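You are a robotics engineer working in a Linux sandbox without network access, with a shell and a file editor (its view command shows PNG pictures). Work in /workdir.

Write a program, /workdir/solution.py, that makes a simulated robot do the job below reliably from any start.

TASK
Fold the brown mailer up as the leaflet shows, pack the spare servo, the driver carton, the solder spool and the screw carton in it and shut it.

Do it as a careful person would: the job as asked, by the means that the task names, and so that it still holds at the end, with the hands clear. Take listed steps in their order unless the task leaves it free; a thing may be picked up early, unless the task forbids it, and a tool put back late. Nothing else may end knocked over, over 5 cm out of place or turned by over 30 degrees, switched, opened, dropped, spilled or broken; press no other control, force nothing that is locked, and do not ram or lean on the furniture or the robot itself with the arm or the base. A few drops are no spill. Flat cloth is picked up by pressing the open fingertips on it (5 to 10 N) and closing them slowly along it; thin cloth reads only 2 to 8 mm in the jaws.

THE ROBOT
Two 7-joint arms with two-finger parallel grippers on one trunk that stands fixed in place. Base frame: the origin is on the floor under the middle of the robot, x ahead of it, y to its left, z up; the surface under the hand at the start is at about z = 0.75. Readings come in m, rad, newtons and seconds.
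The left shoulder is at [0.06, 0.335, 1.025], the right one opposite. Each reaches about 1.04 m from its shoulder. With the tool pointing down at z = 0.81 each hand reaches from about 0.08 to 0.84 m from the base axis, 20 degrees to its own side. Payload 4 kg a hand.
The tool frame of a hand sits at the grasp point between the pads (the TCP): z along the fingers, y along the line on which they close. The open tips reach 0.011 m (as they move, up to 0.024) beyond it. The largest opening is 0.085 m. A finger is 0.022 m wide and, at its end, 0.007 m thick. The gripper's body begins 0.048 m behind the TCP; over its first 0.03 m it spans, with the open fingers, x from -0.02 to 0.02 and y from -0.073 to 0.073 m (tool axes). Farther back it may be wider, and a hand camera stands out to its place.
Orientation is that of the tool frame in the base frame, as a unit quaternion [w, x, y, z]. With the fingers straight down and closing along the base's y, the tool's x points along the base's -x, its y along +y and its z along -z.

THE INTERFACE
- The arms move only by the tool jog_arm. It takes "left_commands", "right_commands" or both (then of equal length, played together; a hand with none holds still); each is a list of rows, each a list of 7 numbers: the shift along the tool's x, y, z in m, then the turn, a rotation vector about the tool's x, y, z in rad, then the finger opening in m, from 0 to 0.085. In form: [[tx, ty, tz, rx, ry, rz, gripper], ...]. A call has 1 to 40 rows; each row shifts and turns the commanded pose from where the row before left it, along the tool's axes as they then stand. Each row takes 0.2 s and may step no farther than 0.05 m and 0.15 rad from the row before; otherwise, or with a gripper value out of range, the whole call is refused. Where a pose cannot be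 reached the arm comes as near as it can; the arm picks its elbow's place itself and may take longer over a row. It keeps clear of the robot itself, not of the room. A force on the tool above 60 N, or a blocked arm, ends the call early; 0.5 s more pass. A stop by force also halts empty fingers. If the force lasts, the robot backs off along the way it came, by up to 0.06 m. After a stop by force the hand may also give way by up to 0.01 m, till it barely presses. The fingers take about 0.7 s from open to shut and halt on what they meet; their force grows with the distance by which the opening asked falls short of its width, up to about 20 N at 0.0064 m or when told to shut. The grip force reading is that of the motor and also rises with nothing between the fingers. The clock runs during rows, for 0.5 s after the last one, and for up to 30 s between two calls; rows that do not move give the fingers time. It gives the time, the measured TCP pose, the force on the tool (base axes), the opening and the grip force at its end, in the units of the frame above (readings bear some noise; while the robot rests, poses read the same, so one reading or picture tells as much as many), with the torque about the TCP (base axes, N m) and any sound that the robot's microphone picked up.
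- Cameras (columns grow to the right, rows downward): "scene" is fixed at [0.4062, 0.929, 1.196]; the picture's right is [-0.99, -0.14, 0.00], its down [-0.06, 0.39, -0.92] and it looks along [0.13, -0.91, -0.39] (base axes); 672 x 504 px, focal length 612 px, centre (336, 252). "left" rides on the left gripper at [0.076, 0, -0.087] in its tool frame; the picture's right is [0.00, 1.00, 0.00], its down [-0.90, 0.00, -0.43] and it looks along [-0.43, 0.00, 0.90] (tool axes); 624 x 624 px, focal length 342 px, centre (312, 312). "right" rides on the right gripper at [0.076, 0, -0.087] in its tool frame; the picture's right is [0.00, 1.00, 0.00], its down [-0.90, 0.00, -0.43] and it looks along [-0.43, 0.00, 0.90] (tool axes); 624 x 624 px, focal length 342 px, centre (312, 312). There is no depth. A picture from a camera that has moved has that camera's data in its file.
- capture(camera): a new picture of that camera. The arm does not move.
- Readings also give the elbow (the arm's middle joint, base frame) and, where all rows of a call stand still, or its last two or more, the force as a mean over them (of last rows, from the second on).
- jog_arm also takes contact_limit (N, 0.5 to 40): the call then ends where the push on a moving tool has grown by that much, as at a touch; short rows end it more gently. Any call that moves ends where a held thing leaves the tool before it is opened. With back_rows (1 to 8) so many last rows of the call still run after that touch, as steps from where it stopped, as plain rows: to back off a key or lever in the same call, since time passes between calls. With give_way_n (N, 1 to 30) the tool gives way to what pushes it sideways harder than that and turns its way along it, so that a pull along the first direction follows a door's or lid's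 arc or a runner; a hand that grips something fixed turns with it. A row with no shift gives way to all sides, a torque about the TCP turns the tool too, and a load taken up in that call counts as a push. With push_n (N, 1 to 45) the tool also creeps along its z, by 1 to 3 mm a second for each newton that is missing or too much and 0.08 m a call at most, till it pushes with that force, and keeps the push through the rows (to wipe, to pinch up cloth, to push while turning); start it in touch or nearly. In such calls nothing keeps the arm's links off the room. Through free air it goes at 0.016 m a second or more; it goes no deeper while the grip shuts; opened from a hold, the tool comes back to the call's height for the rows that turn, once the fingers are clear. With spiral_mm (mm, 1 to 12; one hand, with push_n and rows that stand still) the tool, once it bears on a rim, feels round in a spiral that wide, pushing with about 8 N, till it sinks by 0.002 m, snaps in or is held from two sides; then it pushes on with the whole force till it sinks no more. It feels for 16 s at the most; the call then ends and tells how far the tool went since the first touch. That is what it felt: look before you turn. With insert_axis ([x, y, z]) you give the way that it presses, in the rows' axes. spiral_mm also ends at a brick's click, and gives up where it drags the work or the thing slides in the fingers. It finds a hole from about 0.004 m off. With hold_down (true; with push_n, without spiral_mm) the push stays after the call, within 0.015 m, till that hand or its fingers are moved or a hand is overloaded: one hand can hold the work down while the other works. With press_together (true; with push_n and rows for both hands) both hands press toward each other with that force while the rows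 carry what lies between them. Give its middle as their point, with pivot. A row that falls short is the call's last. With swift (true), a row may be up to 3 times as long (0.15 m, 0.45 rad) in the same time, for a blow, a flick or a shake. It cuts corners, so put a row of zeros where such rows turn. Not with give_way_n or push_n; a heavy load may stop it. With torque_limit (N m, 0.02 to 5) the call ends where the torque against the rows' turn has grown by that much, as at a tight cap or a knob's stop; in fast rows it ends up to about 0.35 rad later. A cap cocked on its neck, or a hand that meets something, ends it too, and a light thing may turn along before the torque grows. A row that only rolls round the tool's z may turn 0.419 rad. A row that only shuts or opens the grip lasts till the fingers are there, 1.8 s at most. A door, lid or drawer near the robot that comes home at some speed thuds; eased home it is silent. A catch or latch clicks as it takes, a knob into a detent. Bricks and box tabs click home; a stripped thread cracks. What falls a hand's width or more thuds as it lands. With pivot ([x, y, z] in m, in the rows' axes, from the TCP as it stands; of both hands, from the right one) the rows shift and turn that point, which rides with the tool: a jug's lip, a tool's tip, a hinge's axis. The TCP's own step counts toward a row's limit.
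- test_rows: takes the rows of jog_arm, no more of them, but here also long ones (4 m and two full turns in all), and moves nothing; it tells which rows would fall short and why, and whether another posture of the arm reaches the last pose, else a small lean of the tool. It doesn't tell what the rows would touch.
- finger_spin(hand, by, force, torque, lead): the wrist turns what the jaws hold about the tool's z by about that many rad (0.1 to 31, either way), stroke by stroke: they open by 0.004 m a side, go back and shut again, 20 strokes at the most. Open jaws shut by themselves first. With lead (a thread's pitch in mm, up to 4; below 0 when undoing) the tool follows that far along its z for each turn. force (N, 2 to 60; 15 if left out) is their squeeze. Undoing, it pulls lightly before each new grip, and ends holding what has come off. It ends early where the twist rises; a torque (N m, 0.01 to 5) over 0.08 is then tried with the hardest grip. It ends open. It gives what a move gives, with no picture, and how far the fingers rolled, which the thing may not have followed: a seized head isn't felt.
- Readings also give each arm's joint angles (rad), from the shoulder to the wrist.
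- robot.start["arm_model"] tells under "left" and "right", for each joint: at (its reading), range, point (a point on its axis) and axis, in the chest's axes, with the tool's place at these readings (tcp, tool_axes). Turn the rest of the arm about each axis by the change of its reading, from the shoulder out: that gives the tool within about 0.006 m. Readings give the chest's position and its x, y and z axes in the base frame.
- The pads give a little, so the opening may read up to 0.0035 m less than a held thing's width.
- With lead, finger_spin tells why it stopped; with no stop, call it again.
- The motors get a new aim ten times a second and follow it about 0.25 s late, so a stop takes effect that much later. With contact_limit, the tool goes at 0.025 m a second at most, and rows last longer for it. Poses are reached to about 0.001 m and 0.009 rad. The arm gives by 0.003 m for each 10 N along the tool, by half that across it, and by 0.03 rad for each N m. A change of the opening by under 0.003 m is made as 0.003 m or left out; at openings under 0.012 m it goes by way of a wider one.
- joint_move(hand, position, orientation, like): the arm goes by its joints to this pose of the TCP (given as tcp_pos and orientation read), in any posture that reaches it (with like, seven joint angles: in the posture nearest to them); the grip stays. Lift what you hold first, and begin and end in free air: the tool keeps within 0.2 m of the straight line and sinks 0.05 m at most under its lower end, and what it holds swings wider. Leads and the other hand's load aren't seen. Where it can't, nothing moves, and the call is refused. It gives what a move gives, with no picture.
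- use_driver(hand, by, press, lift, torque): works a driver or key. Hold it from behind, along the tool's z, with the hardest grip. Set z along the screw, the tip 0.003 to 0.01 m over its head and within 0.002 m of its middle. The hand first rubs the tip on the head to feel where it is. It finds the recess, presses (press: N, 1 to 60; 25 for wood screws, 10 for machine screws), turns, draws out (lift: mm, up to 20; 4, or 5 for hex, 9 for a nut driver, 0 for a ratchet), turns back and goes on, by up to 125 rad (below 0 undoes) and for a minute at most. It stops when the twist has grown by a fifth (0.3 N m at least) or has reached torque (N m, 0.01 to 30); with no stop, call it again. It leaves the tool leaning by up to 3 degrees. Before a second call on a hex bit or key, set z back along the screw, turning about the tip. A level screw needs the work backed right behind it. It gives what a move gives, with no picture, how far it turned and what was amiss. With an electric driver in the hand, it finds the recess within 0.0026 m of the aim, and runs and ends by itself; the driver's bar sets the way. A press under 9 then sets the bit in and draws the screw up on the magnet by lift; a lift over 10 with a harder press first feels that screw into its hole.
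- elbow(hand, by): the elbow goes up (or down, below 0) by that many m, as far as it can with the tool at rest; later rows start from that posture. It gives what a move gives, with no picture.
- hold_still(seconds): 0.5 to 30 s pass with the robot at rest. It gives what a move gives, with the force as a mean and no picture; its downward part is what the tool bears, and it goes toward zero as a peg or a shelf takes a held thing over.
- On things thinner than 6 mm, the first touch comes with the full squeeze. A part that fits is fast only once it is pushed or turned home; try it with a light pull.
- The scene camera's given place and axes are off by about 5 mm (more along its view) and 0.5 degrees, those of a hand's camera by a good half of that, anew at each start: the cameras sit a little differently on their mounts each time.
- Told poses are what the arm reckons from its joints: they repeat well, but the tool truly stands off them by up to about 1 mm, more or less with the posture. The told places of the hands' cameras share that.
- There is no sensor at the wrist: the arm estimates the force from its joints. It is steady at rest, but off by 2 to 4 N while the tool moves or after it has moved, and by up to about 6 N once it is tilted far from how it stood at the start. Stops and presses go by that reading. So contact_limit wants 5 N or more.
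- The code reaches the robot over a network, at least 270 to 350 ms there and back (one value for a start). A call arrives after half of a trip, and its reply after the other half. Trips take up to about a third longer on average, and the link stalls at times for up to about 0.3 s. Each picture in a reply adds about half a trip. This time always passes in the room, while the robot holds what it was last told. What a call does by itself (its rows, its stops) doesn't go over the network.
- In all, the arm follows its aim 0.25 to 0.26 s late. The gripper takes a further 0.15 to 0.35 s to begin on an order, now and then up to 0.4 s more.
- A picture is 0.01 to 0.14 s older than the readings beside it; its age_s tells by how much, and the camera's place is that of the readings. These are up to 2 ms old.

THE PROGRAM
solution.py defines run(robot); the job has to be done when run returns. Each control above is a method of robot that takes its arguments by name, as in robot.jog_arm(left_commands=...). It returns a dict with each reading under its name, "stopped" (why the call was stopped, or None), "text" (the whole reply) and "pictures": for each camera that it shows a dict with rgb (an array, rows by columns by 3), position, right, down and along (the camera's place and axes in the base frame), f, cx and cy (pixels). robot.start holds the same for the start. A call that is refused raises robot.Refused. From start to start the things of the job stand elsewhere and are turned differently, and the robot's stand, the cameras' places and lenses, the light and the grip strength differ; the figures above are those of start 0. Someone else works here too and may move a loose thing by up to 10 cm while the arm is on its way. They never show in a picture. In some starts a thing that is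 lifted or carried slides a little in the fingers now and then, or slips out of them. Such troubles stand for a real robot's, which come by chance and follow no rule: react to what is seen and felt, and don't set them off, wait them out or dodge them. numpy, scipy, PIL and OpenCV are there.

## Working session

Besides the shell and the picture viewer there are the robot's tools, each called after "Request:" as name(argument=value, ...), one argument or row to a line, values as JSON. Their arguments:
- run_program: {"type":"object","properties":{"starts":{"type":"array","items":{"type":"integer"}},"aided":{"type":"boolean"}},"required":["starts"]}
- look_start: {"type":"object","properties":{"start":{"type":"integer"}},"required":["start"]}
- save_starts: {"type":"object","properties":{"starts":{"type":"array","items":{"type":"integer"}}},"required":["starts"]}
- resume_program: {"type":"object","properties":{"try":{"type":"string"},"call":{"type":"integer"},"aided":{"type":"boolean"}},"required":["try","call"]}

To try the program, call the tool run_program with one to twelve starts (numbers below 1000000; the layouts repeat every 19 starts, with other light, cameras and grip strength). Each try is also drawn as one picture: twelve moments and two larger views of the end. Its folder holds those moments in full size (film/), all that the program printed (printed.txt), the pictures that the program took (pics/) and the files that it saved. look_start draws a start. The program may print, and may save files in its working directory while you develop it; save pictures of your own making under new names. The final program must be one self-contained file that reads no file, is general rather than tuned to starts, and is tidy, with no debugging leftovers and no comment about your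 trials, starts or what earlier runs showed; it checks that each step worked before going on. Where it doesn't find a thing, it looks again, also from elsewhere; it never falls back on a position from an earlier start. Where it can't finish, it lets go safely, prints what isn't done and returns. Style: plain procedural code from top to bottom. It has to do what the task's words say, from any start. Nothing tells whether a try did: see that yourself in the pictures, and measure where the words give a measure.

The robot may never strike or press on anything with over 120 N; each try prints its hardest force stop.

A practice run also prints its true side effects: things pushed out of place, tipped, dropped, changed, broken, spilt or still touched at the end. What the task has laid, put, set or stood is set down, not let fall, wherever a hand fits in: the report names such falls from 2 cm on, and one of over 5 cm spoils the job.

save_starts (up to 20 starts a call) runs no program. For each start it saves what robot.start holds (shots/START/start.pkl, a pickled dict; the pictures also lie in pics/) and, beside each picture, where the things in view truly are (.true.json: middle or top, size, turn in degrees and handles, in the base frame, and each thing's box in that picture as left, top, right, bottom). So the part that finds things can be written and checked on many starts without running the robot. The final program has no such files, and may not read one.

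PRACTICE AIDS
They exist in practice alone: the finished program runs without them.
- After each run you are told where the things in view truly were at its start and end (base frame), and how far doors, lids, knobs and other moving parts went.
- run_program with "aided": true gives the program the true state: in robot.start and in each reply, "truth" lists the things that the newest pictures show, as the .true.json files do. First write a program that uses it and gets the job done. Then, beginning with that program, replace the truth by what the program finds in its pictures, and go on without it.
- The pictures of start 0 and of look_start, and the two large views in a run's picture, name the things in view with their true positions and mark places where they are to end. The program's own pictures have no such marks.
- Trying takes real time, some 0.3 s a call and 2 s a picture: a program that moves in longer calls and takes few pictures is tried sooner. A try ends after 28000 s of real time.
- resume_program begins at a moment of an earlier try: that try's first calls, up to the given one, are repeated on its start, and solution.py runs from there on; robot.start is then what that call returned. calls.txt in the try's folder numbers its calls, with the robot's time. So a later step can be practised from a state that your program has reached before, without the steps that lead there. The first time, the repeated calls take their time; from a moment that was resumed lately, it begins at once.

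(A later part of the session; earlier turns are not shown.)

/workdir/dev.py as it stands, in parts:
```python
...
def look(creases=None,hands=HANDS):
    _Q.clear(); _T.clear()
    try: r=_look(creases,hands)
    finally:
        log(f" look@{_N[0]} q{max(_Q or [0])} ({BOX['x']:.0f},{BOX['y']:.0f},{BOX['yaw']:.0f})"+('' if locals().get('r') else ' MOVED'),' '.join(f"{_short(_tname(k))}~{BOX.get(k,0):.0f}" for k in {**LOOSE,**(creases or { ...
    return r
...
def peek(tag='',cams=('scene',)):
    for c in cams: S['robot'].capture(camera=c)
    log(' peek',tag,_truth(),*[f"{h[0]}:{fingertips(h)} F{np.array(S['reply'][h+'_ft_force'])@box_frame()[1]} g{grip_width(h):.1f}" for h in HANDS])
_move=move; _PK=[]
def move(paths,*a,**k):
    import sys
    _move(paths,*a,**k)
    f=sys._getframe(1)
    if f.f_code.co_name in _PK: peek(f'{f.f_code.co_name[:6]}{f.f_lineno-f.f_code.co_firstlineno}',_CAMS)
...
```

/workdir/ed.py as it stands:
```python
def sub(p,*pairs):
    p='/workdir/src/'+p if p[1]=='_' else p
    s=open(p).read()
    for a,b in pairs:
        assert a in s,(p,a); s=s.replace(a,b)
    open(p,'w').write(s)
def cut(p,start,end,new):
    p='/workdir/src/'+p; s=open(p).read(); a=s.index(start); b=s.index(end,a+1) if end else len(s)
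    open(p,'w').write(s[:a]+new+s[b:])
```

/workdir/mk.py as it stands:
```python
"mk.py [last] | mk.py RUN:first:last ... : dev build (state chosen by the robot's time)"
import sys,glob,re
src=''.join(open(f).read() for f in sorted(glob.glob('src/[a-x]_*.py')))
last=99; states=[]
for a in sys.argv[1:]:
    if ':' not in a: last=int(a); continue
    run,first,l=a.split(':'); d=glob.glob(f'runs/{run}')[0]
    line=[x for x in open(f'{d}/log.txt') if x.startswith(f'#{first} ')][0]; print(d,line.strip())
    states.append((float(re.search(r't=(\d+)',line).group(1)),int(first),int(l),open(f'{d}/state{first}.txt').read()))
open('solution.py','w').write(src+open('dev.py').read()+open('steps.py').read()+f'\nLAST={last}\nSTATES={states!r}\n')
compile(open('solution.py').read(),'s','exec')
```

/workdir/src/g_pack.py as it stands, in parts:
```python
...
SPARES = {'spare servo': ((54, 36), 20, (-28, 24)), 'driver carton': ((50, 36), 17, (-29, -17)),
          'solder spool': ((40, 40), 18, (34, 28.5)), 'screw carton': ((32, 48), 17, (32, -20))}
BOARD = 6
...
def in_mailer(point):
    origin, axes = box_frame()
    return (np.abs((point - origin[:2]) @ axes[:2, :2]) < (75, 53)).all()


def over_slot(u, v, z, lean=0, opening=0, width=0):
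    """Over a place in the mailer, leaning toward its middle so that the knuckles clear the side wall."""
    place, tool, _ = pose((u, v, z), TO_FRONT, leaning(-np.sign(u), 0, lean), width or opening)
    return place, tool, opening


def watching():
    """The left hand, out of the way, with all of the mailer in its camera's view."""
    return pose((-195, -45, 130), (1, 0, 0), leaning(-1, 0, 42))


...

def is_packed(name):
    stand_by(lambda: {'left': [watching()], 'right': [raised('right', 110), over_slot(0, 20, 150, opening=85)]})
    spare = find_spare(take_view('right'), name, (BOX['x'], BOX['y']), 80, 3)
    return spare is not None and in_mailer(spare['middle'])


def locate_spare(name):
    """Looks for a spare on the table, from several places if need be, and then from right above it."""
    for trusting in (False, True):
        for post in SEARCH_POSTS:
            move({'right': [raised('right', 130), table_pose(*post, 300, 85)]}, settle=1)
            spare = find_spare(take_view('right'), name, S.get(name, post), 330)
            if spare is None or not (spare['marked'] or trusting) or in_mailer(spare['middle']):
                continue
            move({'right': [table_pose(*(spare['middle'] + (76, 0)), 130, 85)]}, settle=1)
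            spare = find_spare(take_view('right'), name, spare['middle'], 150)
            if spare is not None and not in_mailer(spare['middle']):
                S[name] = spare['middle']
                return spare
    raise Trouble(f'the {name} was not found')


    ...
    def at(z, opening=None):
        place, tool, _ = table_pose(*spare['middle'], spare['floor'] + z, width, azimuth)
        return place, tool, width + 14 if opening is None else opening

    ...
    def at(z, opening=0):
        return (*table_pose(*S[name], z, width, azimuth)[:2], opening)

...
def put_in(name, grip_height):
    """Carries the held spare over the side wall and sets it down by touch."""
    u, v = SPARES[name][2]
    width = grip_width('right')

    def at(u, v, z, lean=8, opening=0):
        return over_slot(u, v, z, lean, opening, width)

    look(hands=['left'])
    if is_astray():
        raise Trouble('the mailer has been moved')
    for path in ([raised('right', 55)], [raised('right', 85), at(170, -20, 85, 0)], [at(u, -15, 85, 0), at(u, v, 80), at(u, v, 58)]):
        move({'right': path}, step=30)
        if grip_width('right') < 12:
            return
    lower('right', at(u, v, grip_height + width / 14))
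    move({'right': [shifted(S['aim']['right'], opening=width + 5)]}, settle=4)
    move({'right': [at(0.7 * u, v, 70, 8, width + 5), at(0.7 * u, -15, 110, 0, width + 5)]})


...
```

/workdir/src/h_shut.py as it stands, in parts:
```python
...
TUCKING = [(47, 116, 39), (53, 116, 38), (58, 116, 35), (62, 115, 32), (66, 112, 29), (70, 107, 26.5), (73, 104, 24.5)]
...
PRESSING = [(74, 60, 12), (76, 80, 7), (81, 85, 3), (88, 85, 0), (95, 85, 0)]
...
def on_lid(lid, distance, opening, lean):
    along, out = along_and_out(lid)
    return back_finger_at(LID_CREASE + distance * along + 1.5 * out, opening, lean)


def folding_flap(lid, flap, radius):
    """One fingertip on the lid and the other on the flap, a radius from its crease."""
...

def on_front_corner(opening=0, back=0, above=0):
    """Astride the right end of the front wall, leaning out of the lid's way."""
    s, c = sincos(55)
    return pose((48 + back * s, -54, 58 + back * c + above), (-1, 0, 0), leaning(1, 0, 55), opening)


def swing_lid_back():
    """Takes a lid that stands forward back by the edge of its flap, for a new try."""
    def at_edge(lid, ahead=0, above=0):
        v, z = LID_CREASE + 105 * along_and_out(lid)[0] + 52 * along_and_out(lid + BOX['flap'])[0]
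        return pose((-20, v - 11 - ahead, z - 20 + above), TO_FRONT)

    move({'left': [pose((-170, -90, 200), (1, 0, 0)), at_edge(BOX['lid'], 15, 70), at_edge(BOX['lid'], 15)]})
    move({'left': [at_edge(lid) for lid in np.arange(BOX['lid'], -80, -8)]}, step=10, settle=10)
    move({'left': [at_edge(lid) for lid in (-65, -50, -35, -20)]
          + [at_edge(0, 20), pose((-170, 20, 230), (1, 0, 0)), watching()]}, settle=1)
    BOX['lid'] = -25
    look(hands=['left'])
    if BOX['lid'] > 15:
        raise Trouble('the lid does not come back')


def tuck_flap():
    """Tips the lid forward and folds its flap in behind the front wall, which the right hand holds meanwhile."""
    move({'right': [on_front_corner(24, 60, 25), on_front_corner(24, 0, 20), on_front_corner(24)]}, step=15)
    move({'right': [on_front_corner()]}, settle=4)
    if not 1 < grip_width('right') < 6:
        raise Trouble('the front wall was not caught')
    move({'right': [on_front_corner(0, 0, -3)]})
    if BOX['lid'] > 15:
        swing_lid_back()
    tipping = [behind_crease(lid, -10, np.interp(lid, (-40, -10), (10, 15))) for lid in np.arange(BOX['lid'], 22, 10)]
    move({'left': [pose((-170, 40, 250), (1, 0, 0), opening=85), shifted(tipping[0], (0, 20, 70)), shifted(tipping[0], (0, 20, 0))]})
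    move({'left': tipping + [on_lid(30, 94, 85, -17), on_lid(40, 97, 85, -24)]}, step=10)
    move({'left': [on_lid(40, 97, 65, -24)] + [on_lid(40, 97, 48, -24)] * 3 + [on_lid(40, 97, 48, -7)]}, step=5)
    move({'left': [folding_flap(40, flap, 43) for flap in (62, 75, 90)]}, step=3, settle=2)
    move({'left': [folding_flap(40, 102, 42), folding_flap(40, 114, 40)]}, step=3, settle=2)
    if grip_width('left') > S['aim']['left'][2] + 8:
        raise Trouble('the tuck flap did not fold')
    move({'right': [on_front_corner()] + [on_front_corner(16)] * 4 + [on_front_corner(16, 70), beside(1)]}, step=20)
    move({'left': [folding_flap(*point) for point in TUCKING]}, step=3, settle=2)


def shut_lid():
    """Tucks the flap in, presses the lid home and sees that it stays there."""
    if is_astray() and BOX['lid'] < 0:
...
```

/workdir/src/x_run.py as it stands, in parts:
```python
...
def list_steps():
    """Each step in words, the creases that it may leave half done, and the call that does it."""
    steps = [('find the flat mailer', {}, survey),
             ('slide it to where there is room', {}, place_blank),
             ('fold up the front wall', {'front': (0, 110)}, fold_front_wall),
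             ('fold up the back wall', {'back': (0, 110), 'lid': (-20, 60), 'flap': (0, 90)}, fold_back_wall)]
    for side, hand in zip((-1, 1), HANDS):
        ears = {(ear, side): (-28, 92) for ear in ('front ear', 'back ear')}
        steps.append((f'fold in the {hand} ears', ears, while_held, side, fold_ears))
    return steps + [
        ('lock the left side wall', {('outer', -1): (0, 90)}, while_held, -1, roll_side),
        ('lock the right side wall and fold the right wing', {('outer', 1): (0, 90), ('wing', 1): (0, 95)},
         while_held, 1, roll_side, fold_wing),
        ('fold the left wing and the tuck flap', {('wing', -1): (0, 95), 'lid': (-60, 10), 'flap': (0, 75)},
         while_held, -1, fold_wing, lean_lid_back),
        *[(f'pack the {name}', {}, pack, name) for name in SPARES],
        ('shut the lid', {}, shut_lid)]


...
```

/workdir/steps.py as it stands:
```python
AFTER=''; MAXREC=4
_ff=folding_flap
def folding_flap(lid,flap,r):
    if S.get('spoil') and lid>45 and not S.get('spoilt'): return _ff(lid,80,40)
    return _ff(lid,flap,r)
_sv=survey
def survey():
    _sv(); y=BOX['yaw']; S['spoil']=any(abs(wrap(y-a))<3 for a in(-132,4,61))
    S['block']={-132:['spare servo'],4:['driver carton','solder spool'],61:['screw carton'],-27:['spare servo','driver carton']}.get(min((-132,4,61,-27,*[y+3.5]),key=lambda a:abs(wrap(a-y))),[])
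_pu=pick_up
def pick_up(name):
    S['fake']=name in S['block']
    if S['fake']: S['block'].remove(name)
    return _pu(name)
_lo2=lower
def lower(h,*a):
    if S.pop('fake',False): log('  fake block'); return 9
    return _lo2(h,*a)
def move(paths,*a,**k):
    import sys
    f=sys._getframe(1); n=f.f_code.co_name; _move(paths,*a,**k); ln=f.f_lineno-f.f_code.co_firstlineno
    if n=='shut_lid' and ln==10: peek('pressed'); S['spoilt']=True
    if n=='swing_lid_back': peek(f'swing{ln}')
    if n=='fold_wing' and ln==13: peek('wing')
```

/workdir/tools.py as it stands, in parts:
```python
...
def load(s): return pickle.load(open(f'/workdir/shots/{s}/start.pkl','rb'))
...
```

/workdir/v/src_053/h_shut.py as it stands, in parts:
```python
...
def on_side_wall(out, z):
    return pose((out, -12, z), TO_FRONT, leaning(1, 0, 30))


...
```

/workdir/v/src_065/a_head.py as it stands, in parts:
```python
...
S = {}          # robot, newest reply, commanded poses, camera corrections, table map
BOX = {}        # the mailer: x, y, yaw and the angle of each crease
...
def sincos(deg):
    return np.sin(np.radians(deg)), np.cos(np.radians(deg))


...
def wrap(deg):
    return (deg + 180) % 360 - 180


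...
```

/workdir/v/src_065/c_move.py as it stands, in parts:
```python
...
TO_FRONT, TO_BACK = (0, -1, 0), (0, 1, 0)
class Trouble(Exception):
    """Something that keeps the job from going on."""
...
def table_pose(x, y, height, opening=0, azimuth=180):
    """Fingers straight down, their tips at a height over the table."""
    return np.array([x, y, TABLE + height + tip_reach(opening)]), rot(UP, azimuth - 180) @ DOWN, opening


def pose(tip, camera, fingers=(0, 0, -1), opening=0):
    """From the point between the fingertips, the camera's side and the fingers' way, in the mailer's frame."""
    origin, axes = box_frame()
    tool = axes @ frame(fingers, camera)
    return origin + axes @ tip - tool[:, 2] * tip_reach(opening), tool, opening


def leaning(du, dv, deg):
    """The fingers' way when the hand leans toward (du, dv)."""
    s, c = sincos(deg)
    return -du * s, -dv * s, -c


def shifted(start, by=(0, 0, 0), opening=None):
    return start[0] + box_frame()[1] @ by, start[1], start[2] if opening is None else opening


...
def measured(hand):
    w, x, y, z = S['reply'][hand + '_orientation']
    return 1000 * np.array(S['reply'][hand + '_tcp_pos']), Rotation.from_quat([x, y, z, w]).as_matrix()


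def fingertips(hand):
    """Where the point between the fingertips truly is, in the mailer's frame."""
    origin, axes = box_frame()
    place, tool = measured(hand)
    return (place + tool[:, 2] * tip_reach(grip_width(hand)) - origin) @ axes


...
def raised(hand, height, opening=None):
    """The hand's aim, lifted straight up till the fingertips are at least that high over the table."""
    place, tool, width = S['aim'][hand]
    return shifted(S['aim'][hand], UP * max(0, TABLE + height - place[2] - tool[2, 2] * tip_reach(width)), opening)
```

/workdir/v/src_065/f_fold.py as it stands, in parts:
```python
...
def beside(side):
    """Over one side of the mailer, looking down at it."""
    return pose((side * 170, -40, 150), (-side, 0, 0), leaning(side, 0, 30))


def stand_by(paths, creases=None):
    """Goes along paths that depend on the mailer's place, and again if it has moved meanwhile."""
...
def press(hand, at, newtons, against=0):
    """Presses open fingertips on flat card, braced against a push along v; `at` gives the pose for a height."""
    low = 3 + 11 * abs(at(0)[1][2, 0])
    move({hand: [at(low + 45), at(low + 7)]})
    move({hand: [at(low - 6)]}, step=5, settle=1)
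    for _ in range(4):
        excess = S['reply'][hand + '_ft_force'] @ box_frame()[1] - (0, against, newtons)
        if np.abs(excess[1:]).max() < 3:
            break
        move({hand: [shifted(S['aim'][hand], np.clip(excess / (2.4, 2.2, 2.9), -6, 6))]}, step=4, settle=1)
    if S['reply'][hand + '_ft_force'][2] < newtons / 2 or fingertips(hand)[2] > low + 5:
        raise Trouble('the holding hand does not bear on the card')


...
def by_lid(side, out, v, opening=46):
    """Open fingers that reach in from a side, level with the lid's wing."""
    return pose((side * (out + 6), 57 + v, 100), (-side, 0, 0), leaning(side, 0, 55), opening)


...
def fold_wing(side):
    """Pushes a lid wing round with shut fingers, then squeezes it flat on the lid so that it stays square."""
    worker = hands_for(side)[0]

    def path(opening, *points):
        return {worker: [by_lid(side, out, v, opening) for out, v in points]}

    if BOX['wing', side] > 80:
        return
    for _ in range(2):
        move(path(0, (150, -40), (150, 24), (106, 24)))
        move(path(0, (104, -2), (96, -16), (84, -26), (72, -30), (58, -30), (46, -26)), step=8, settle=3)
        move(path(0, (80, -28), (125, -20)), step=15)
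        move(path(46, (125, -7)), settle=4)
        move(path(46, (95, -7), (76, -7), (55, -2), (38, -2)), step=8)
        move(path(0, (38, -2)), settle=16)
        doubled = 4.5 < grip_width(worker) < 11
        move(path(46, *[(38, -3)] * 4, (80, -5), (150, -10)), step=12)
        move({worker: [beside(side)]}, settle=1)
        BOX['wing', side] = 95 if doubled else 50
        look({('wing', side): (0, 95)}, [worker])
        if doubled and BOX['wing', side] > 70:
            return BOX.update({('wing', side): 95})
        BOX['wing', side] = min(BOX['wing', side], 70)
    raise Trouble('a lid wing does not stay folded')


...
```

View /workdir/runs/067_start19/film.png

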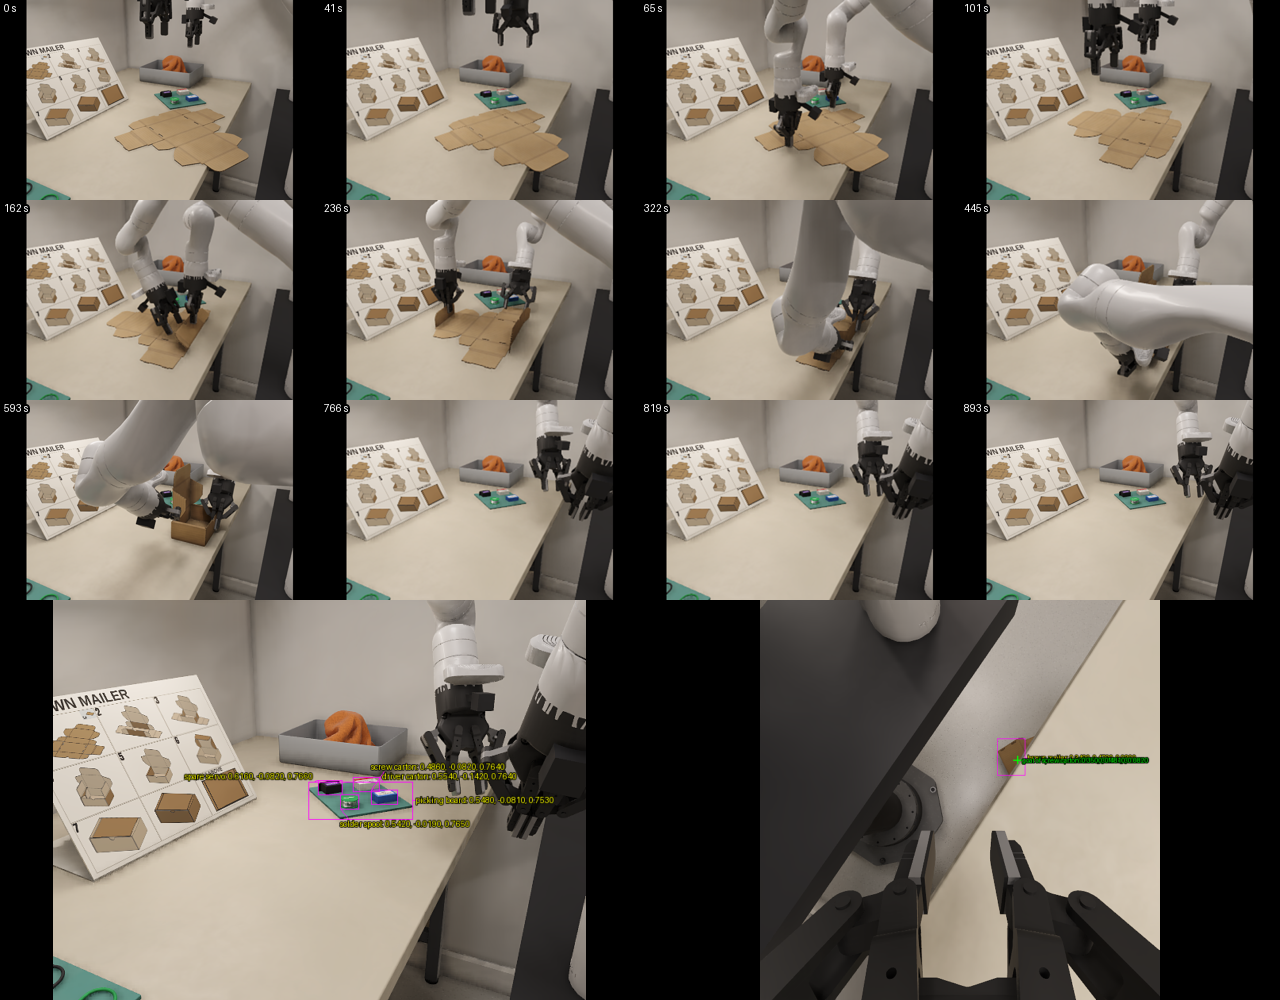

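```bash
cd /workdir && sed -n '/^#6 /,/^#8 /p' runs/067_start5/log.txt | cut -c1-200; sed -n '/^#13 /,$p' runs/067_start22/log.txt | cut -c1-200;  for s in 12 23 28 22; do sed -n '/^#9 /,/^#13 /p' runs/067_start$s/log.txt | grep -vE "look@|r330|r150|r60" | cut -c1-120 | tr '\n' ';' | sed -E 's/ +/ /g; s/pack the //g; s/ err\[[^]]*\]//g'; echo; done
```

```text
#6 lock the left side wall call 147 t=387
 look@150 q0.87 (373,316,-91) BW~86 LID~-1 FW~88 err 0.2,-1.4,-0.1 | FW=87
 look@155 q0.83 (372,199,-90) BW~84 LID~-0 err -0.6,-1.0,-0.3 | FW=90
  g roll_side 9.5
 look@170 q0.96 (373,200,-91) BW~89 LID~2 LOW~89 err -0.5,-0.5,-0.1 | BW=90 LIW=101 LOW=90 LWT=78
 look@174 q0.88 (373,199,-91) BW~90 LID~1 LOW~88 err -0.2,-1.1,-0.4 | 
#7 lock the right side wall and fold the right wing call 174 t=453
 look@177 q0.86 (373,199,-91) BW~89 LID~2 LOW~89 FW~90 err 0.3,-0.5,-0.3 | LBE=90
 look@182 q0.82 (375,318,-90) BW~90 LID~1 LOW~89 err -0.4,-1.2,-0.1 | 
   lift184 right -0.29>-0.26 dt2.5 Fz 12>13 -0>0
   lift186 right -0.32>-0.32 dt1.3 Fz 1>1 -0>-0
   lift188 right -0.32>-0.22 dt4.3 Fz 1>1 -0>-0
  g roll_side 9.2
 look@198 q0.94 (373,319,-90) BW~89 LID~2 LOW~89 ROW~89 err 0.4,-2.2,0.2 | RIW=101 ROW=90
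 peek wing err 1.4,-3.2,-0.8 | BW=84 LIW=99 LWT=80 RBE=89 RLW=73 RWT=79 l:[-16.5 -51.5   8.3] F[-1.9  0.3 18.8] g3.1 r:[130.5  49.8  99.5] F[-0.8  3.2 -2.4] g45.9
  g fold_wing 47.3
 look@208 q0.96 (373,315,-91) BW~82 LID~-1 LOW~89 ROW~89 RLW~58 err 0.5,-2.6,0.6 | LID=-2 RLW=57
 peek wing err 1.5,-2.6,-0.4 | RLW=73 l:[-17.2 -51.8   8. ] F[ 0.8  2.4 17. ] g3.1 r:[130.8  49.9  99.7] F[-0.5  2.9 -1.3] g45.9
  g fold_wing 46.9
 look@218 q0.99 (374,314,-92) BW~84 LID~-3 LOW~89 ROW~89 RLW~56 err 0.8,-2.3,0.1 | 
TROUBLE 218 <run_path>.Trouble: a lid wing does not stay folded
 peek trouble err 0.8,-2.3,0.1 |  l:[-16.4 -52.1   7.8] F[ 2.9  2.1 17. ] g3.1 r:[170.2 -38.3 150.5] F[ 0.6  1.7 -1. ] g0.0
 look@227 q0.91 (375,316,-91) BW~83 LID~-1 LOW~89 ROW~89 RLW~73 err 0.3,-1.7,-0.2 | 
#7 lock the right side wall and fold the right wing call 227 t=583
 look@231 q0.87 (376,315,-92) BW~84 LID~-2 LOW~88 ROW~90 FW~90 err 1.2,-1.3,-0.7 | 
 look@236 q0.94 (374,314,-91) BW~85 LID~-3 LOW~88 ROW~89 err 0.7,-1.3,0.3 | 
 peek wing err 0.7,-1.3,-0.7 |  l:[-21.  -52.2   7.9] F[-1.8  1.2 32.9] g3.1 r:[131.7  49.3  99.2] F[-0.5  1.6 -1.7] g45.9
   !!243 heard: click, click
  g fold_wing 7.1
 look@246 q0.99 (375,316,-89) BW~92 LID~-4 LOW~88 ROW~90 RLW~95 err 1.2,-1.7,-0.5 | BW=90 RIW=99
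 look@250 q0.98 (377,316,-90) BW~91 LID~-3 LOW~89 ROW~89 err 0.1,-1.1,-0.6 | RLW=96
#8 fold the left wing and the tuck flap call 250 t=632
#13 shut the lid call 341 t=750
 look@344 q1.0 (377,172,-90) BW~88 LID~-38 LOW~88 ROW~89 TF~56 err 0.7,0.2,0.6 | 
  g tuck_flap 2.9
  g tuck_flap 47.3
 peek pressed err 1.6,8.2,-0.4 | BW=91 LID=86 l:[-18.9 -46.2  61. ] F[-0.5  2.6 13.1] g86.8 r:[169.5 -39.4 150.7] F[-1.4  1.5 -1.6] g0.0
 look@359 q0.86 (368,174,-90) MOVED BW~91 LID~47 LOW~64 ROW~89 TF~54 err 0.3,0.7,0.4 | LID=47 TF=56
TROUBLE 359 <run_path>.Trouble: the lid is not shut with its flap inside
 peek trouble err 0.3,0.7,0.4 |  l:[-194.3  -31.2  129.4] F[1.9 0.1 2. ] g0.0 r:[170.1 -32.2 150.8] F[-0.6  3.1  0.7] g0.0
 look@368 q0.91 (367,174,-89) BW~91 LID~47 LOW~88 ROW~88 TF~54 err -0.1,0.4,0.6 | 
#13 shut the lid call 368 t=814
 look@372 q1.0 (367,174,-90) BW~91 LID~47 LOW~88 ROW~88 TF~54 err 0.3,0.4,0.5 | 
  g tuck_flap 3.1
 peek swing6 err 2.3,-0.6,-0.5 | LWT=80 l:[-19.7 -99.   99.7] F[ 0.7 -0.5  0.1] g0.0 r:[ 47.4 -54.   58.5] F[1.2 3.4 8.8] g3.1
 peek swing7 err 2.3,-0.6,0.5 | BW=84 LID=-64 TF=38 l:[-19.6 161.  119.8] F[ 1.  -2.1  0.9] g0.0 r:[ 47.1 -53.9  58.5] F[0.7 3.6 7.8] g3.1
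 peek swing8 err 2.3,-0.6,0.5 | BW=88 LID=-27 l:[-194.8  -44.1  129.4] F[ 1.4 -1.   0.5] g0.0 r:[ 47.1 -53.9  58.4] F[0.6 3.6 7.3] g3.1
 look@383 q0.9 (367,176,-90) BW~87 LID~-25 LOW~87 ROW~89 TF~54 err 0.3,-0.6,0.1 | 
  g tuck_flap 47.3
 peek pressed err 1.3,1.4,0.1 | BW=91 LID=91 TF=88 l:[-19.4 -48.7  57.4] F[0.6 1.  8. ] g84.8 r:[169.9 -40.7 149.8] F[-0.3  2.1  0. ] g0.0
 look@395 q1.0 (366,176,-90) BW~91 LID~91 LOW~88 ROW~89 TF~90 err 1.2,0.2,0.4 | 
END t= 885.2  []
#9 spare servo call 239 t=603; lower 0.0 [-0.6, -0.5, 0.3]; g pick_up 54.0; lower 0.0 [-0.8, -0.6, 4.3]; spare @262 r80 yaw-0 m1 f0 true[-29.7 22.4 13. ] -90 tilt0;#10 driver carton call 262 t=644; lower 14.5 [-0.1, -0.3, -0.2]; lower 0.0 [0.2, -0.6, 0.5]; g pick_up 35.1; g set_aside 35.1; lower 0.0 [1.4, 0.1, 0.4]; lower 0.0 [0.1, -0.9, 0.4]; g pick_up 49.2; lower 0.0 [0.6, -1.2, 4.0]; driver@305 r80 yaw-1 m1 f0 true[-29.8 -17.5 11. ] -89 tilt0;#11 solder spool call 305 t=720; lower 0.0 [1.3, -0.5, 0.0]; g pick_up 39.9; lower 0.0 [0.0, -0.8, 2.0]; solder@325 r80 yaw48 m1 f0 true[32.6 28. 12. ] -93 tilt0;#12 screw carton call 325 t=753; lower 0.0 [-0.4, -0.8, 1.6]; g pick_up 32.1; lower 0.0 [-1.1, -0.9, 1.8]; screw @348 r80 yaw1 m1 f0 true[ 32.2 -22.8 11. ] 1 tilt0;#13 shut the lid call 348 t=793;
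#9 spare servo call 237 t=602; fake block; lower 0.0 [-1.1, 1.0, 0.6]; g pick_up 36.0; g set_aside 36.0; lower 0.0 [-1.0, 0.6, 2.8]; lower 0.0 [-0.1, 1.0, 0.6]; g pick_up 54.1; lower 0.0 [-1.4, -0.8, 5.2]; spare @275 r80 yaw-2 m1 f0 true[-29. 22.7 13. ] 92 tilt0;#10 driver carton call 275 t=673; fake block; lower 0.0 [0.3, 0.8, 0.5]; g pick_up 35.3; g set_aside 35.3; lower 3.0 [-0.3, 0.7, 0.3]; lower 0.0 [0.7, 1.1, 1.7]; g pick_up 49.2; lower 0.0 [-1.1, 0.1, 4.7]; driver@311 r80 yaw-1 m1 f0 true[-29.5 -20. 11. ] 91 tilt0;#11 solder spool call 311 t=740; lower 0.0 [-1.8, 0.1, -0.5]; g pick_up 39.9; lower 3.8 [-0.2, -0.2, 1.5]; solder@333 r80 yaw-56 m1 f0 true[34.3 24.9 12. ] 18 tilt0;#12 screw carton call 333 t=777; lower 0.0 [1.0, -0.2, -0.1]; g pick_up 32.0; lower 0.0 [-0.7, -0.4, 2.4]; screw @360 r80 yaw-1 m1 f0 true[ 29.4 -20.9 11. ] 1 tilt0;#13 shut the lid call 360 t=822;
#9 spare servo call 237 t=610; lower 0.0 [-0.6, -0.3, 1.2]; g pick_up 54.0; lower 3.1 [-0.1, 1.1, 2.4]; spare @259 r80 yaw-1 m1 f0 true[-26.1 23.7 13. ] -89 tilt0;#10 driver carton call 259 t=650; fake block; lower 0.0 [0.1, -0.4, 0.3]; g pick_up 35.2; g set_aside 35.2; lower 1.6 [-0.8, -0.1, 2.6]; lower 0.0 [-0.1, -0.8, 0.4]; g pick_up 48.8; lower 3.7 [-1.4, -0.2, 0.8]; driver@299 r80 yaw-1 m1 f0 true[-28.8 -18.4 11. ] -89 tilt0;#11 solder spool call 299 t=729; fake block; lower 0.0 [-1.4, -1.1, -0.1]; g pick_up 39.6; g set_aside 39.6; lower 0.0 [-1.6, 0.8, 0.9]; lower 0.0 [-1.6, 0.8, 0.0]; g pick_up 39.6; lower 0.9 [-1.3, -0.5, -0.1]; solder@334 r80 yaw-46 m1 f0 true[34.1 28.3 12. ] -134 tilt0;#12 screw carton call 334 t=794; lower 0.0 [-0.4, -1.0, 1.3]; g pick_up 31.8; lower 4.8 [-0.7, -1.7, -0.3]; screw @358 r80 yaw-1 m1 f0 true[ 32.8 -24.8 11. ] 1 tilt0;#13 shut the lid call 358 t=839;
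#9 spare servo call 237 t=579; fake block; lower 0.0 [2.3, 0.3, 0.1]; g pick_up 35.9; g set_aside 35.9; lower 5.0 [1.8, -0.1, 0.1]; lower 0.0 [2.2, 0.3, 1.0]; g pick_up 54.1; lower 0.0 [1.9, -0.8, 4.5]; spare @275 r80 yaw-1 m1 f0 true[-27.4 23.7 13. ] 91 tilt0;#10 driver carton call 275 t=644; lower 0.0 [0.7, 0.0, 0.1]; g pick_up 49.1; lower 0.0 [1.1, -0.7, 2.1]; driver@295 r80 yaw1 m0 f0 true[-29. -18.4 11. ] 89 tilt0;#11 solder spool call 295 t=676; lower 0.0 [1.4, -0.6, -0.4]; g pick_up 40.0; lower 0.0 [-0.1, -0.1, 2.6]; solder@317 r80 yaw-85 m1 f0 true[32.6 28.1 12. ] 85 tilt0;#12 screw carton call 317 t=711; lower 0.0 [0.9, -0.8, 0.4]; g pick_up 32.0; lower 6.5 [0.7, -1.3, 0.9]; screw @341 r80 yaw0 m1 f0 true[ 31. -19.8 11. ] 180 tilt0;#13 shut the lid call 341 t=750;
```

```bash
cd /workdir && sed -n 398,412p runs/067_start28/calls.txt; python3 - <<'E'
import pickle
f=open('runs/067_start28/looks.pkl','rb')
while 1:
    try: r=pickle.load(f)
    except EOFError: break
    if r[0] in(399,411): print(r[0],{k:round(float(v),2) for k,v in r[1].items() if k in('x','y','yaw','lid','flap')})
E
cp steps.py v/steps_067.py; ls runs/067_start28/film
```

```text
398 945.2 s capture
399 945.8 s capture
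400 949.9 s jog_arm
401 954.0 s jog_arm
402 956.8 s jog_arm
403 960.5 s jog_arm
404 963.0 s jog_arm
405 967.1 s jog_arm
406 972.6 s jog_arm
407 976.1 s jog_arm
408 976.5 s capture
409 980.0 s jog_arm
410 980.4 s capture
411 981.0 s capture
412 985.1 s capture
399 {'lid': -25.0, 'flap': 52.33, 'x': 368.54, 'y': 169.19, 'yaw': -86.13}
411 {'lid': 91.0, 'flap': 90.0, 'x': 366.2, 'y': 170.34, 'yaw': -86.15}
00_0s.png
01_57s.png
02_109s.png
03_177s.png
04_291s.png
05_448s.png
06_673s.png
07_882s.png
08_938s.png
09_985s.png
10_1043s.png
11_1126s.png
```

```bash
cd /workdir && cat > steps.py <<'E'
AFTER=''; MAXREC=1
def shut_lid():
    BOX.update(x=366.2,y=170.34,yaw=-86.15)
    S['aim']={'left':on_lid(40,97,48,-7),'right':on_front_corner(0,0,-3)}
    def pk(t): peek(t,('scene','right'))
    pk('a')
    move({'left': [folding_flap(40, flap, 43) for flap in (62, 75, 90)]}, step=3, settle=2); pk('90')
    move({'left': [folding_flap(40, 102, 42), folding_flap(40, 114, 40)]}, step=3, settle=2); pk('114')
    move({'right': [on_front_corner()] + [on_front_corner(16)] * 4 + [on_front_corner(16, 70), beside(1)]}, step=20); pk('free')
    for p in (TUCKING[:2],TUCKING[2:3],TUCKING[3:4],TUCKING[4:5],TUCKING[5:]):
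        move({'left': [folding_flap(*point) for point in p]}, step=3, settle=1); pk(str(p[-1]))
    move({'left': [on_lid(lid, 64, opening, lean) for lid, opening, lean in PRESSING]}, step=4, settle=2); pk('end')
E
python3 mk.py 067_start28:13:13
```

```text
runs/067_start28 #13 shut the lid call 358 t=839
```

Request:
resume_program(
  try="067_start28",
  call=402,
  aided=true,
)

```text
start 28: the program ran to its end; ended at 1002 s after 35 calls; force stops 1, the hardest at 66 N; side effects: none; picture: runs/068_start28/film.png
truly, at the start (base frame, m): brown mailer middle [0.455, 0.071, 0.751], turned 4.0 degrees; spare servo middle [0.541, -0.204, 0.766], turned -136.0 degrees; brown mailer inside top [0.455, 0.075, 0.753], turned 4.0 degrees; driver carton middle [0.48, -0.262, 0.764], turned -136.0 degrees; solder spool middle [0.478, -0.139, 0.765], turned -136.0 degrees; screw carton middle [0.418, -0.198, 0.764], turned -136.0 degrees; brown mailer back wall middle [0.449, 0.154, 0.751], turned to -0.0 degrees (shut 90.0, open 0.0); brown mailer front wall middle [0.461, -0.011, 0.751], turned to 0.0 degrees (shut 90.0, open 0.0); picking board middle [0.479, -0.201, 0.753], turned -136.0 degrees; brown mailer left outer wall middle [0.343, 0.063, 0.751], turned to -0.0 degrees (shut 90.0, open 0.0); brown mailer right outer wall middle [0.567, 0.08, 0.751], turned to -0.0 degrees (shut 90.0, open 0.0); brown mailer left back ear middle [0.345, 0.145, 0.751], turned to 0.0 degrees (shut 90.0, open 0.0); brown mailer right back ear middle [0.552, 0.161, 0.751], turned to 0.0 degrees (shut 90.0, open 0.0); brown mailer left front ear middle [0.358, -0.018, 0.751], turned to -0.0 degrees (shut 90.0, open 0.0); brown mailer left wall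 top middle [0.311, 0.06, 0.751], turned to 0.0 degrees (shut 90.0, open 0.0); brown mailer right front ear middle [0.565, -0.002, 0.751], turned to -0.0 degrees (shut 90.0, open 0.0)
truly, at the end (base frame, m): brown mailer middle [0.359, 0.172, 0.751], turned -84.0 degrees; spare servo middle [0.377, 0.21, 0.763], turned -83.0 degrees; driver carton middle [0.335, 0.203, 0.761], turned -84.0 degrees; solder spool middle [0.387, 0.138, 0.762], turned -130.0 degrees; screw carton middle [0.334, 0.133, 0.761], turned 6.0 degrees; brown mailer right lid wing middle [0.375, 0.104, 0.846], turned to 95.8 degrees (shut 90.0, open 0.0); brown mailer left lid wing middle [0.359, 0.243, 0.846], turned to 95.9 degrees (shut 90.0, open 0.0); brown mailer tuck flap middle [0.335, 0.17, 0.898], turned to 66.5 degrees (shut 90.0, open 0.0); brown mailer right wall top middle [0.367, 0.093, 0.81], turned to 79.4 degrees (shut 90.0, open 0.0); brown mailer lid middle [0.386, 0.175, 0.855], turned to 27.8 degrees (shut 90.0, open 0.0); brown mailer left wall top middle [0.35, 0.252, 0.81], turned to 80.9 degrees (shut 90.0, open 0.0); brown mailer right outer wall middle [0.368, 0.089, 0.781], turned to 89.6 degrees (shut 90.0, open 0.0); brown mailer right inner wall middle [0.367, 0.096, 0.782], turned to 99.7 degrees (shut 90.0, open 0.0); brown mailer right front ear middle [0.336, 0.089, 0.78], turned to 89.5 degrees (shut 90.0, open 0.0); brown mailer left outer wall middle [0.349, 0.255, 0.781], turned to 89.6 degrees (shut 90.0, open 0.0); brown mailer left inner wall middle [0.35, 0.248, 0.782], turned to 98.3 degrees (shut 90.0, open 0.0)
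truly, parts that move: brown mailer back wall turns from 90 (shut) to 0 (open) degrees: -0 at the start, -0 to 153.4 on the way, 91.2 at the end; brown mailer front wall turns from 90 (shut) to 0 (open) degrees: 0 at the start, 0 to 145.6 on the way, 88 at the end; brown mailer left outer wall turns from 90 (shut) to 0 (open) degrees: -0 at the start, -0 to 90.5 on the way, 89.6 at the end; brown mailer right outer wall turns from 90 (shut) to 0 (open) degrees: -0 at the start, -0 to 90.4 on the way, 89.6 at the end; brown mailer left back ear turns from 90 (shut) to 0 (open) degrees: 0 at the start, -48.9 to 146.5 on the way, 89.5 at the end; brown mailer right back ear turns from 90 (shut) to 0 (open) degrees: 0 at the start, -48.9 to 149.3 on the way, 89.5 at the end; brown mailer left front ear turns from 90 (shut) to 0 (open) degrees: -0 at the start, -25.9 to 155 on the way, 89.5 at the end; brown mailer left wall top turns from 90 (shut) to 0 (open) degrees: 0 at the start, 0 to 99.1 on the way, 80.9 at the end
While trying to shut the lid: a move was stopped: stopped in row 11 (left hand): the force on the tool passed its limit at 66 N (the readings are from after the stop); the commanded pose is now the measured one
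FAIL enough
```

```bash
cd /workdir; cat runs/068_start28/log.txt | cut -c1-200; ls runs/068_start28/pics | grep png | tr '\n' ' '
```

```text
#13 shut the lid call 358 t=957
 peek a err -0.4,-0.8,-0.2 | FW=90 LLW=98 LID=37 RBE=90 RFE=90 RIW=100 RLW=98 ROW=90 RWT=79 TF=54 l:[-19.4 -29.6 137.4] F[-0.1  1.6  0.2] g48.1 r:[ 49.7 -52.   57.7] F[ 2.6 -1.5  7.2] g3.0
 peek 90 err 0.6,-0.8,-0.2 | TF=91 l:[-19.1 -19.1 115. ] F[ 3.5 -1.2  1.3] g54.4 r:[ 49.7 -51.9  57.6] F[ 2.7 -2.   8.1] g3.0
 peek 114 err 0.6,-0.8,-0.2 | LWT=81 TF=113 l:[-19.3  -7.8 106.3] F[-0.7 -2.2  1.8] g49.2 r:[ 49.7 -51.9  57.6] F[ 2.5 -1.8  7.5] g3.0
 peek free err -0.7,-5.8,-0.2 | BW=91 LFE=90 LIW=98 LOW=90 LID=40 TF=110 l:[-19.2  -7.3 106.3] F[0.2 0.1 0.9] g47.4 r:[171.6 -37.6 150.2] F[-1.9 -0.2  1.8] g0.0
 peek (53, 116, 38) err 0.1,-7.8,-0.2 | LLW=96 LID=54 RLW=96 TF=106 l:[-19.8 -16.3  92. ] F[1.  1.7 1.9] g44.8 r:[171.7 -37.6 149.9] F[-0.5 -1.1  0.2] g0.0
 peek (58, 116, 35) err 0.0,-9.8,-0.2 | LID=59 TF=103 l:[-19.1 -18.4  86.7] F[2.7 0.  1.7] g44.0 r:[171.7 -37.5 150. ] F[-0.7 -0.9  0.3] g0.0
 peek (62, 115, 32) err 0.0,-9.8,-0.2 |  l:[-19.2 -18.6  85.5] F[2.3 1.9 6.5] g44.4 r:[171.7 -37.5 150. ] F[-0.6 -0.9  0.2] g0.0
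 peek (66, 112, 29) err 0.0,-9.8,-0.2 | TF=101 l:[-19.4 -19.2  84.8] F[ 0.8  3.2 13. ] g45.5 r:[171.7 -37.6 150. ] F[-0.5 -0.9  0.3] g0.0
 peek (73, 104, 24.5) err 0.0,-9.8,-0.2 | FW=85 LID=61 TF=97 l:[-19.3 -20.9  83.5] F[-1.4  5.6 24.9] g48.5 r:[171.7 -37.7 150. ] F[-0.5 -0.9  0.3] g0.0
   !!385 stopped in row 11 (left hand): the force on the tool passed its limit at 66 N (the readings are from after the stop)
TROUBLE 385 <run_path>.Trouble: a move was stopped: stopped in row 11 (left hand): the force on the tool passed its limit at 66 N (t
 peek trouble err 2.3,-5.0,-0.2 | FW=87 TF=67 l:[-19.8 -35.8  85.2] F[ 0.5 -0.2  2.4] g85.5 r:[171.8 -37.1 150.2] F[ 1.5 -1.2  1.1] g0.0
 look@393 q0.55 (356,173,-83) MOVED BW~90 LID~12 LOW~86 ROW~89 TF~66 err -1.3,-2.4,0.6 | LID=28
FAIL 393 enough
456_scene.png 457_right.png 459_scene.png 460_right.png 462_scene.png 463_right.png 465_scene.png 466_right.png 468_scene.png 469_right.png 471_scene.png 472_right.png 474_scene.png 475_right.png 477_scene.png 478_right.png 480_scene.png 481_right.png 483_scene.png 489_left.png 490_right.png 
```

```bash
cd /workdir && cat > e.py <<'E'
from ed import *
sub('g_pack.py',
("(34, 28.5)), 'screw carton': ((32, 48), 17, (32, -20))}","(34, 32)), 'screw carton': ((32, 48), 17, (32, -17))}"),
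("""def is_packed(name):
    stand_by(lambda: {'left': [watching()], 'right': [raised('right', 110), over_slot(0, 20, 150, opening=85)]})
""","""def is_packed(name):
    if not in_mailer(S['aim']['right'][0][:2]):
        move({'right': [raised('right', 110), over_slot(170, -20, 130)]})
    stand_by(lambda: {'left': [watching()], 'right': [raised('right', 110), over_slot(0, 20, 150, opening=85)]})
"""),
("""            move({'right': [table_pose(*(spare['middle'] + (76, 0)), 130, 85)]}, settle=1)
""","""            x, y = spare['middle']
            move({'right': [table_pose(x + 76, min(y, BOX['y'] - 165), 130, 85)]}, settle=1)
"""),
("""    for path in ([raised('right', 55)], [raised('right', 85), at(170, -20, 85, 0)], [at(u, -15, 85, 0), at(u, v, 80), at(u, v, 58)]):
""","""    for path in ([raised('right', 55)], [raised('right', 85), at(170, -20, 85, 0)],
                 [at(u, -15, 85, 0), at(u, min(v, 26), 80), at(u, min(v, 26), 58)]):
"""))
sub('f_fold.py',
("or fingertips(hand)[2] > low + 5:","or measured(hand)[0][2] > at(low + 5)[0][2]:"),
("""    def path(opening, *points):
        return {worker: [by_lid(side, out, v, opening) for out, v in points]}
""","""    def path(opening, *points):
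        set_back = max(0, 100 * sincos(BOX['back'])[1] - 42 * sincos(BOX['lid'])[0] - 4)
        return {worker: [by_lid(side, out, v + set_back, opening) for out, v in points]}
"""),
("""        move(path(46, (125, -7)), settle=4)
""","""        move({worker: path(46, (150, -10))[worker] + [shifted(beside(side), opening=46)]}, settle=1)
        BOX['wing', side] = 74
        look({('wing', side): (0, 95)}, [worker])
        move(path(46, (150, -10), (125, -7)))
"""))
cut('h_shut.py','def on_front_corner(','def swing_lid_back','''def on_side_wall(z):
    """The right hand's upper fingertip on the top of the right side wall, clear of the lid and its wing."""
    s, c = sincos(32)
    return pose((83.5 + 42.5 * c, 10, 59 + z - 42.5 * s), TO_FRONT, leaning(1, 0, 32), 85)


''')
cut('h_shut.py','def tuck_flap():',"    if BOX['lid'] > 15:\n        swing",'''def tuck_flap():
    """Tips the lid forward and folds its flap in behind the front wall, the right hand holding the mailer down."""
    move({'right': [shifted(on_side_wall(60), (40, 0, 0))]})
    press('right', on_side_wall, 16)
''')
sub('h_shut.py',("""    move({'right': [on_front_corner()] + [on_front_corner(16)] * 4 + [on_front_corner(16, 70), beside(1)]}, step=20)
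    move({'left': [folding_flap(*point) for point in TUCKING]}, step=3, settle=2)
""","""    move({'left': [folding_flap(*point) for point in TUCKING]}, step=3, settle=2)
    if measured('left')[0][2] > S['aim']['left'][0][2] + 6:
        raise Trouble('the tuck flap stands on the front wall')
    move({'right': [on_side_wall(10), shifted(on_side_wall(40), (50, 0, 0)), beside(1)]})
"""))
E
python3 e.py; cat > steps.py <<'E'
AFTER=''; MAXREC=4
_ff=folding_flap
def folding_flap(lid,flap,r):
    if S.get('spoil') and lid>45 and not S.get('spoilt'): return _ff(lid,80,40)
    return _ff(lid,flap,r)
_sv=survey
def survey():
    _sv(); y=BOX['yaw']; S['spoil']=any(abs(wrap(y-a))<3 for a in(-132,4))
def move(paths,*a,**k):
    import sys
    f=sys._getframe(1); n=f.f_code.co_name; _move(paths,*a,**k); ln=f.f_lineno-f.f_code.co_firstlineno
    if n=='shut_lid' and ln==10: peek('pressed')
    if n=='swing_lid_back' and ln==7: peek(f'swing{ln}')
    if n=='tuck_flap' and ln in(8,11,14): peek(f'tuck{ln}')
    if n=='tuck_flap' and ln==14: S['spoilt']=True
E
python3 mk.py; sed -n '/^def tuck_flap/,+18p' src/h_shut.py | cat -n | cut -c1-120
```

```text
     1	def tuck_flap():
     2	    """Tips the lid forward and folds its flap in behind the front wall, the right hand holding the mailer down."
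     3	    move({'right': [shifted(on_side_wall(60), (40, 0, 0))]})
     4	    press('right', on_side_wall, 16)
     5	    if BOX['lid'] > 15:
     6	        swing_lid_back()
     7	    tipping = [behind_crease(lid, -10, np.interp(lid, (-40, -10), (10, 15))) for lid in np.arange(BOX['lid'], 22,
     8	    move({'left': [pose((-170, 40, 250), (1, 0, 0), opening=85), shifted(tipping[0], (0, 20, 70)), shifted(tippin
     9	    move({'left': tipping + [on_lid(30, 94, 85, -17), on_lid(40, 97, 85, -24)]}, step=10)
    10	    move({'left': [on_lid(40, 97, 65, -24)] + [on_lid(40, 97, 48, -24)] * 3 + [on_lid(40, 97, 48, -7)]}, step=5)
    11	    move({'left': [folding_flap(40, flap, 43) for flap in (62, 75, 90)]}, step=3, settle=2)
    12	    move({'left': [folding_flap(40, 102, 42), folding_flap(40, 114, 40)]}, step=3, settle=2)
    13	    if grip_width('left') > S['aim']['left'][2] + 8:
    14	        raise Trouble('the tuck flap did not fold')
    15	    move({'left': [folding_flap(*point) for point in TUCKING]}, step=3, settle=2)
    16	    if measured('left')[0][2] > S['aim']['left'][0][2] + 6:
    17	        raise Trouble('the tuck flap stands on the front wall')
    18	    move({'right': [on_side_wall(10), shifted(on_side_wall(40), (50, 0, 0)), beside(1)]})
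    19	
```

```bash
cd /workdir && ls runs | tail -5 && cat steps.py && wc -l src/*.py
```

```text
067_start23
067_start28
067_start33
067_start5
068_start28
AFTER=''; MAXREC=4
_ff=folding_flap
def folding_flap(lid,flap,r):
    if S.get('spoil') and lid>45 and not S.get('spoilt'): return _ff(lid,80,40)
    return _ff(lid,flap,r)
_sv=survey
def survey():
    _sv(); y=BOX['yaw']; S['spoil']=any(abs(wrap(y-a))<3 for a in(-132,4))
def move(paths,*a,**k):
    import sys
    f=sys._getframe(1); n=f.f_code.co_name; _move(paths,*a,**k); ln=f.f_lineno-f.f_code.co_firstlineno
    if n=='shut_lid' and ln==10: peek('pressed')
    if n=='swing_lid_back' and ln==7: peek(f'swing{ln}')
    if n=='tuck_flap' and ln in(8,11,14): peek(f'tuck{ln}')
    if n=='tuck_flap' and ln==14: S['spoilt']=True
  121 src/a_head.py
  155 src/b_vis.py
  148 src/c_move.py
  151 src/d_survey.py
  118 src/e_place.py
  367 src/f_fold.py
  194 src/g_pack.py
  101 src/h_shut.py
   81 src/x_run.py
 1436 total
```

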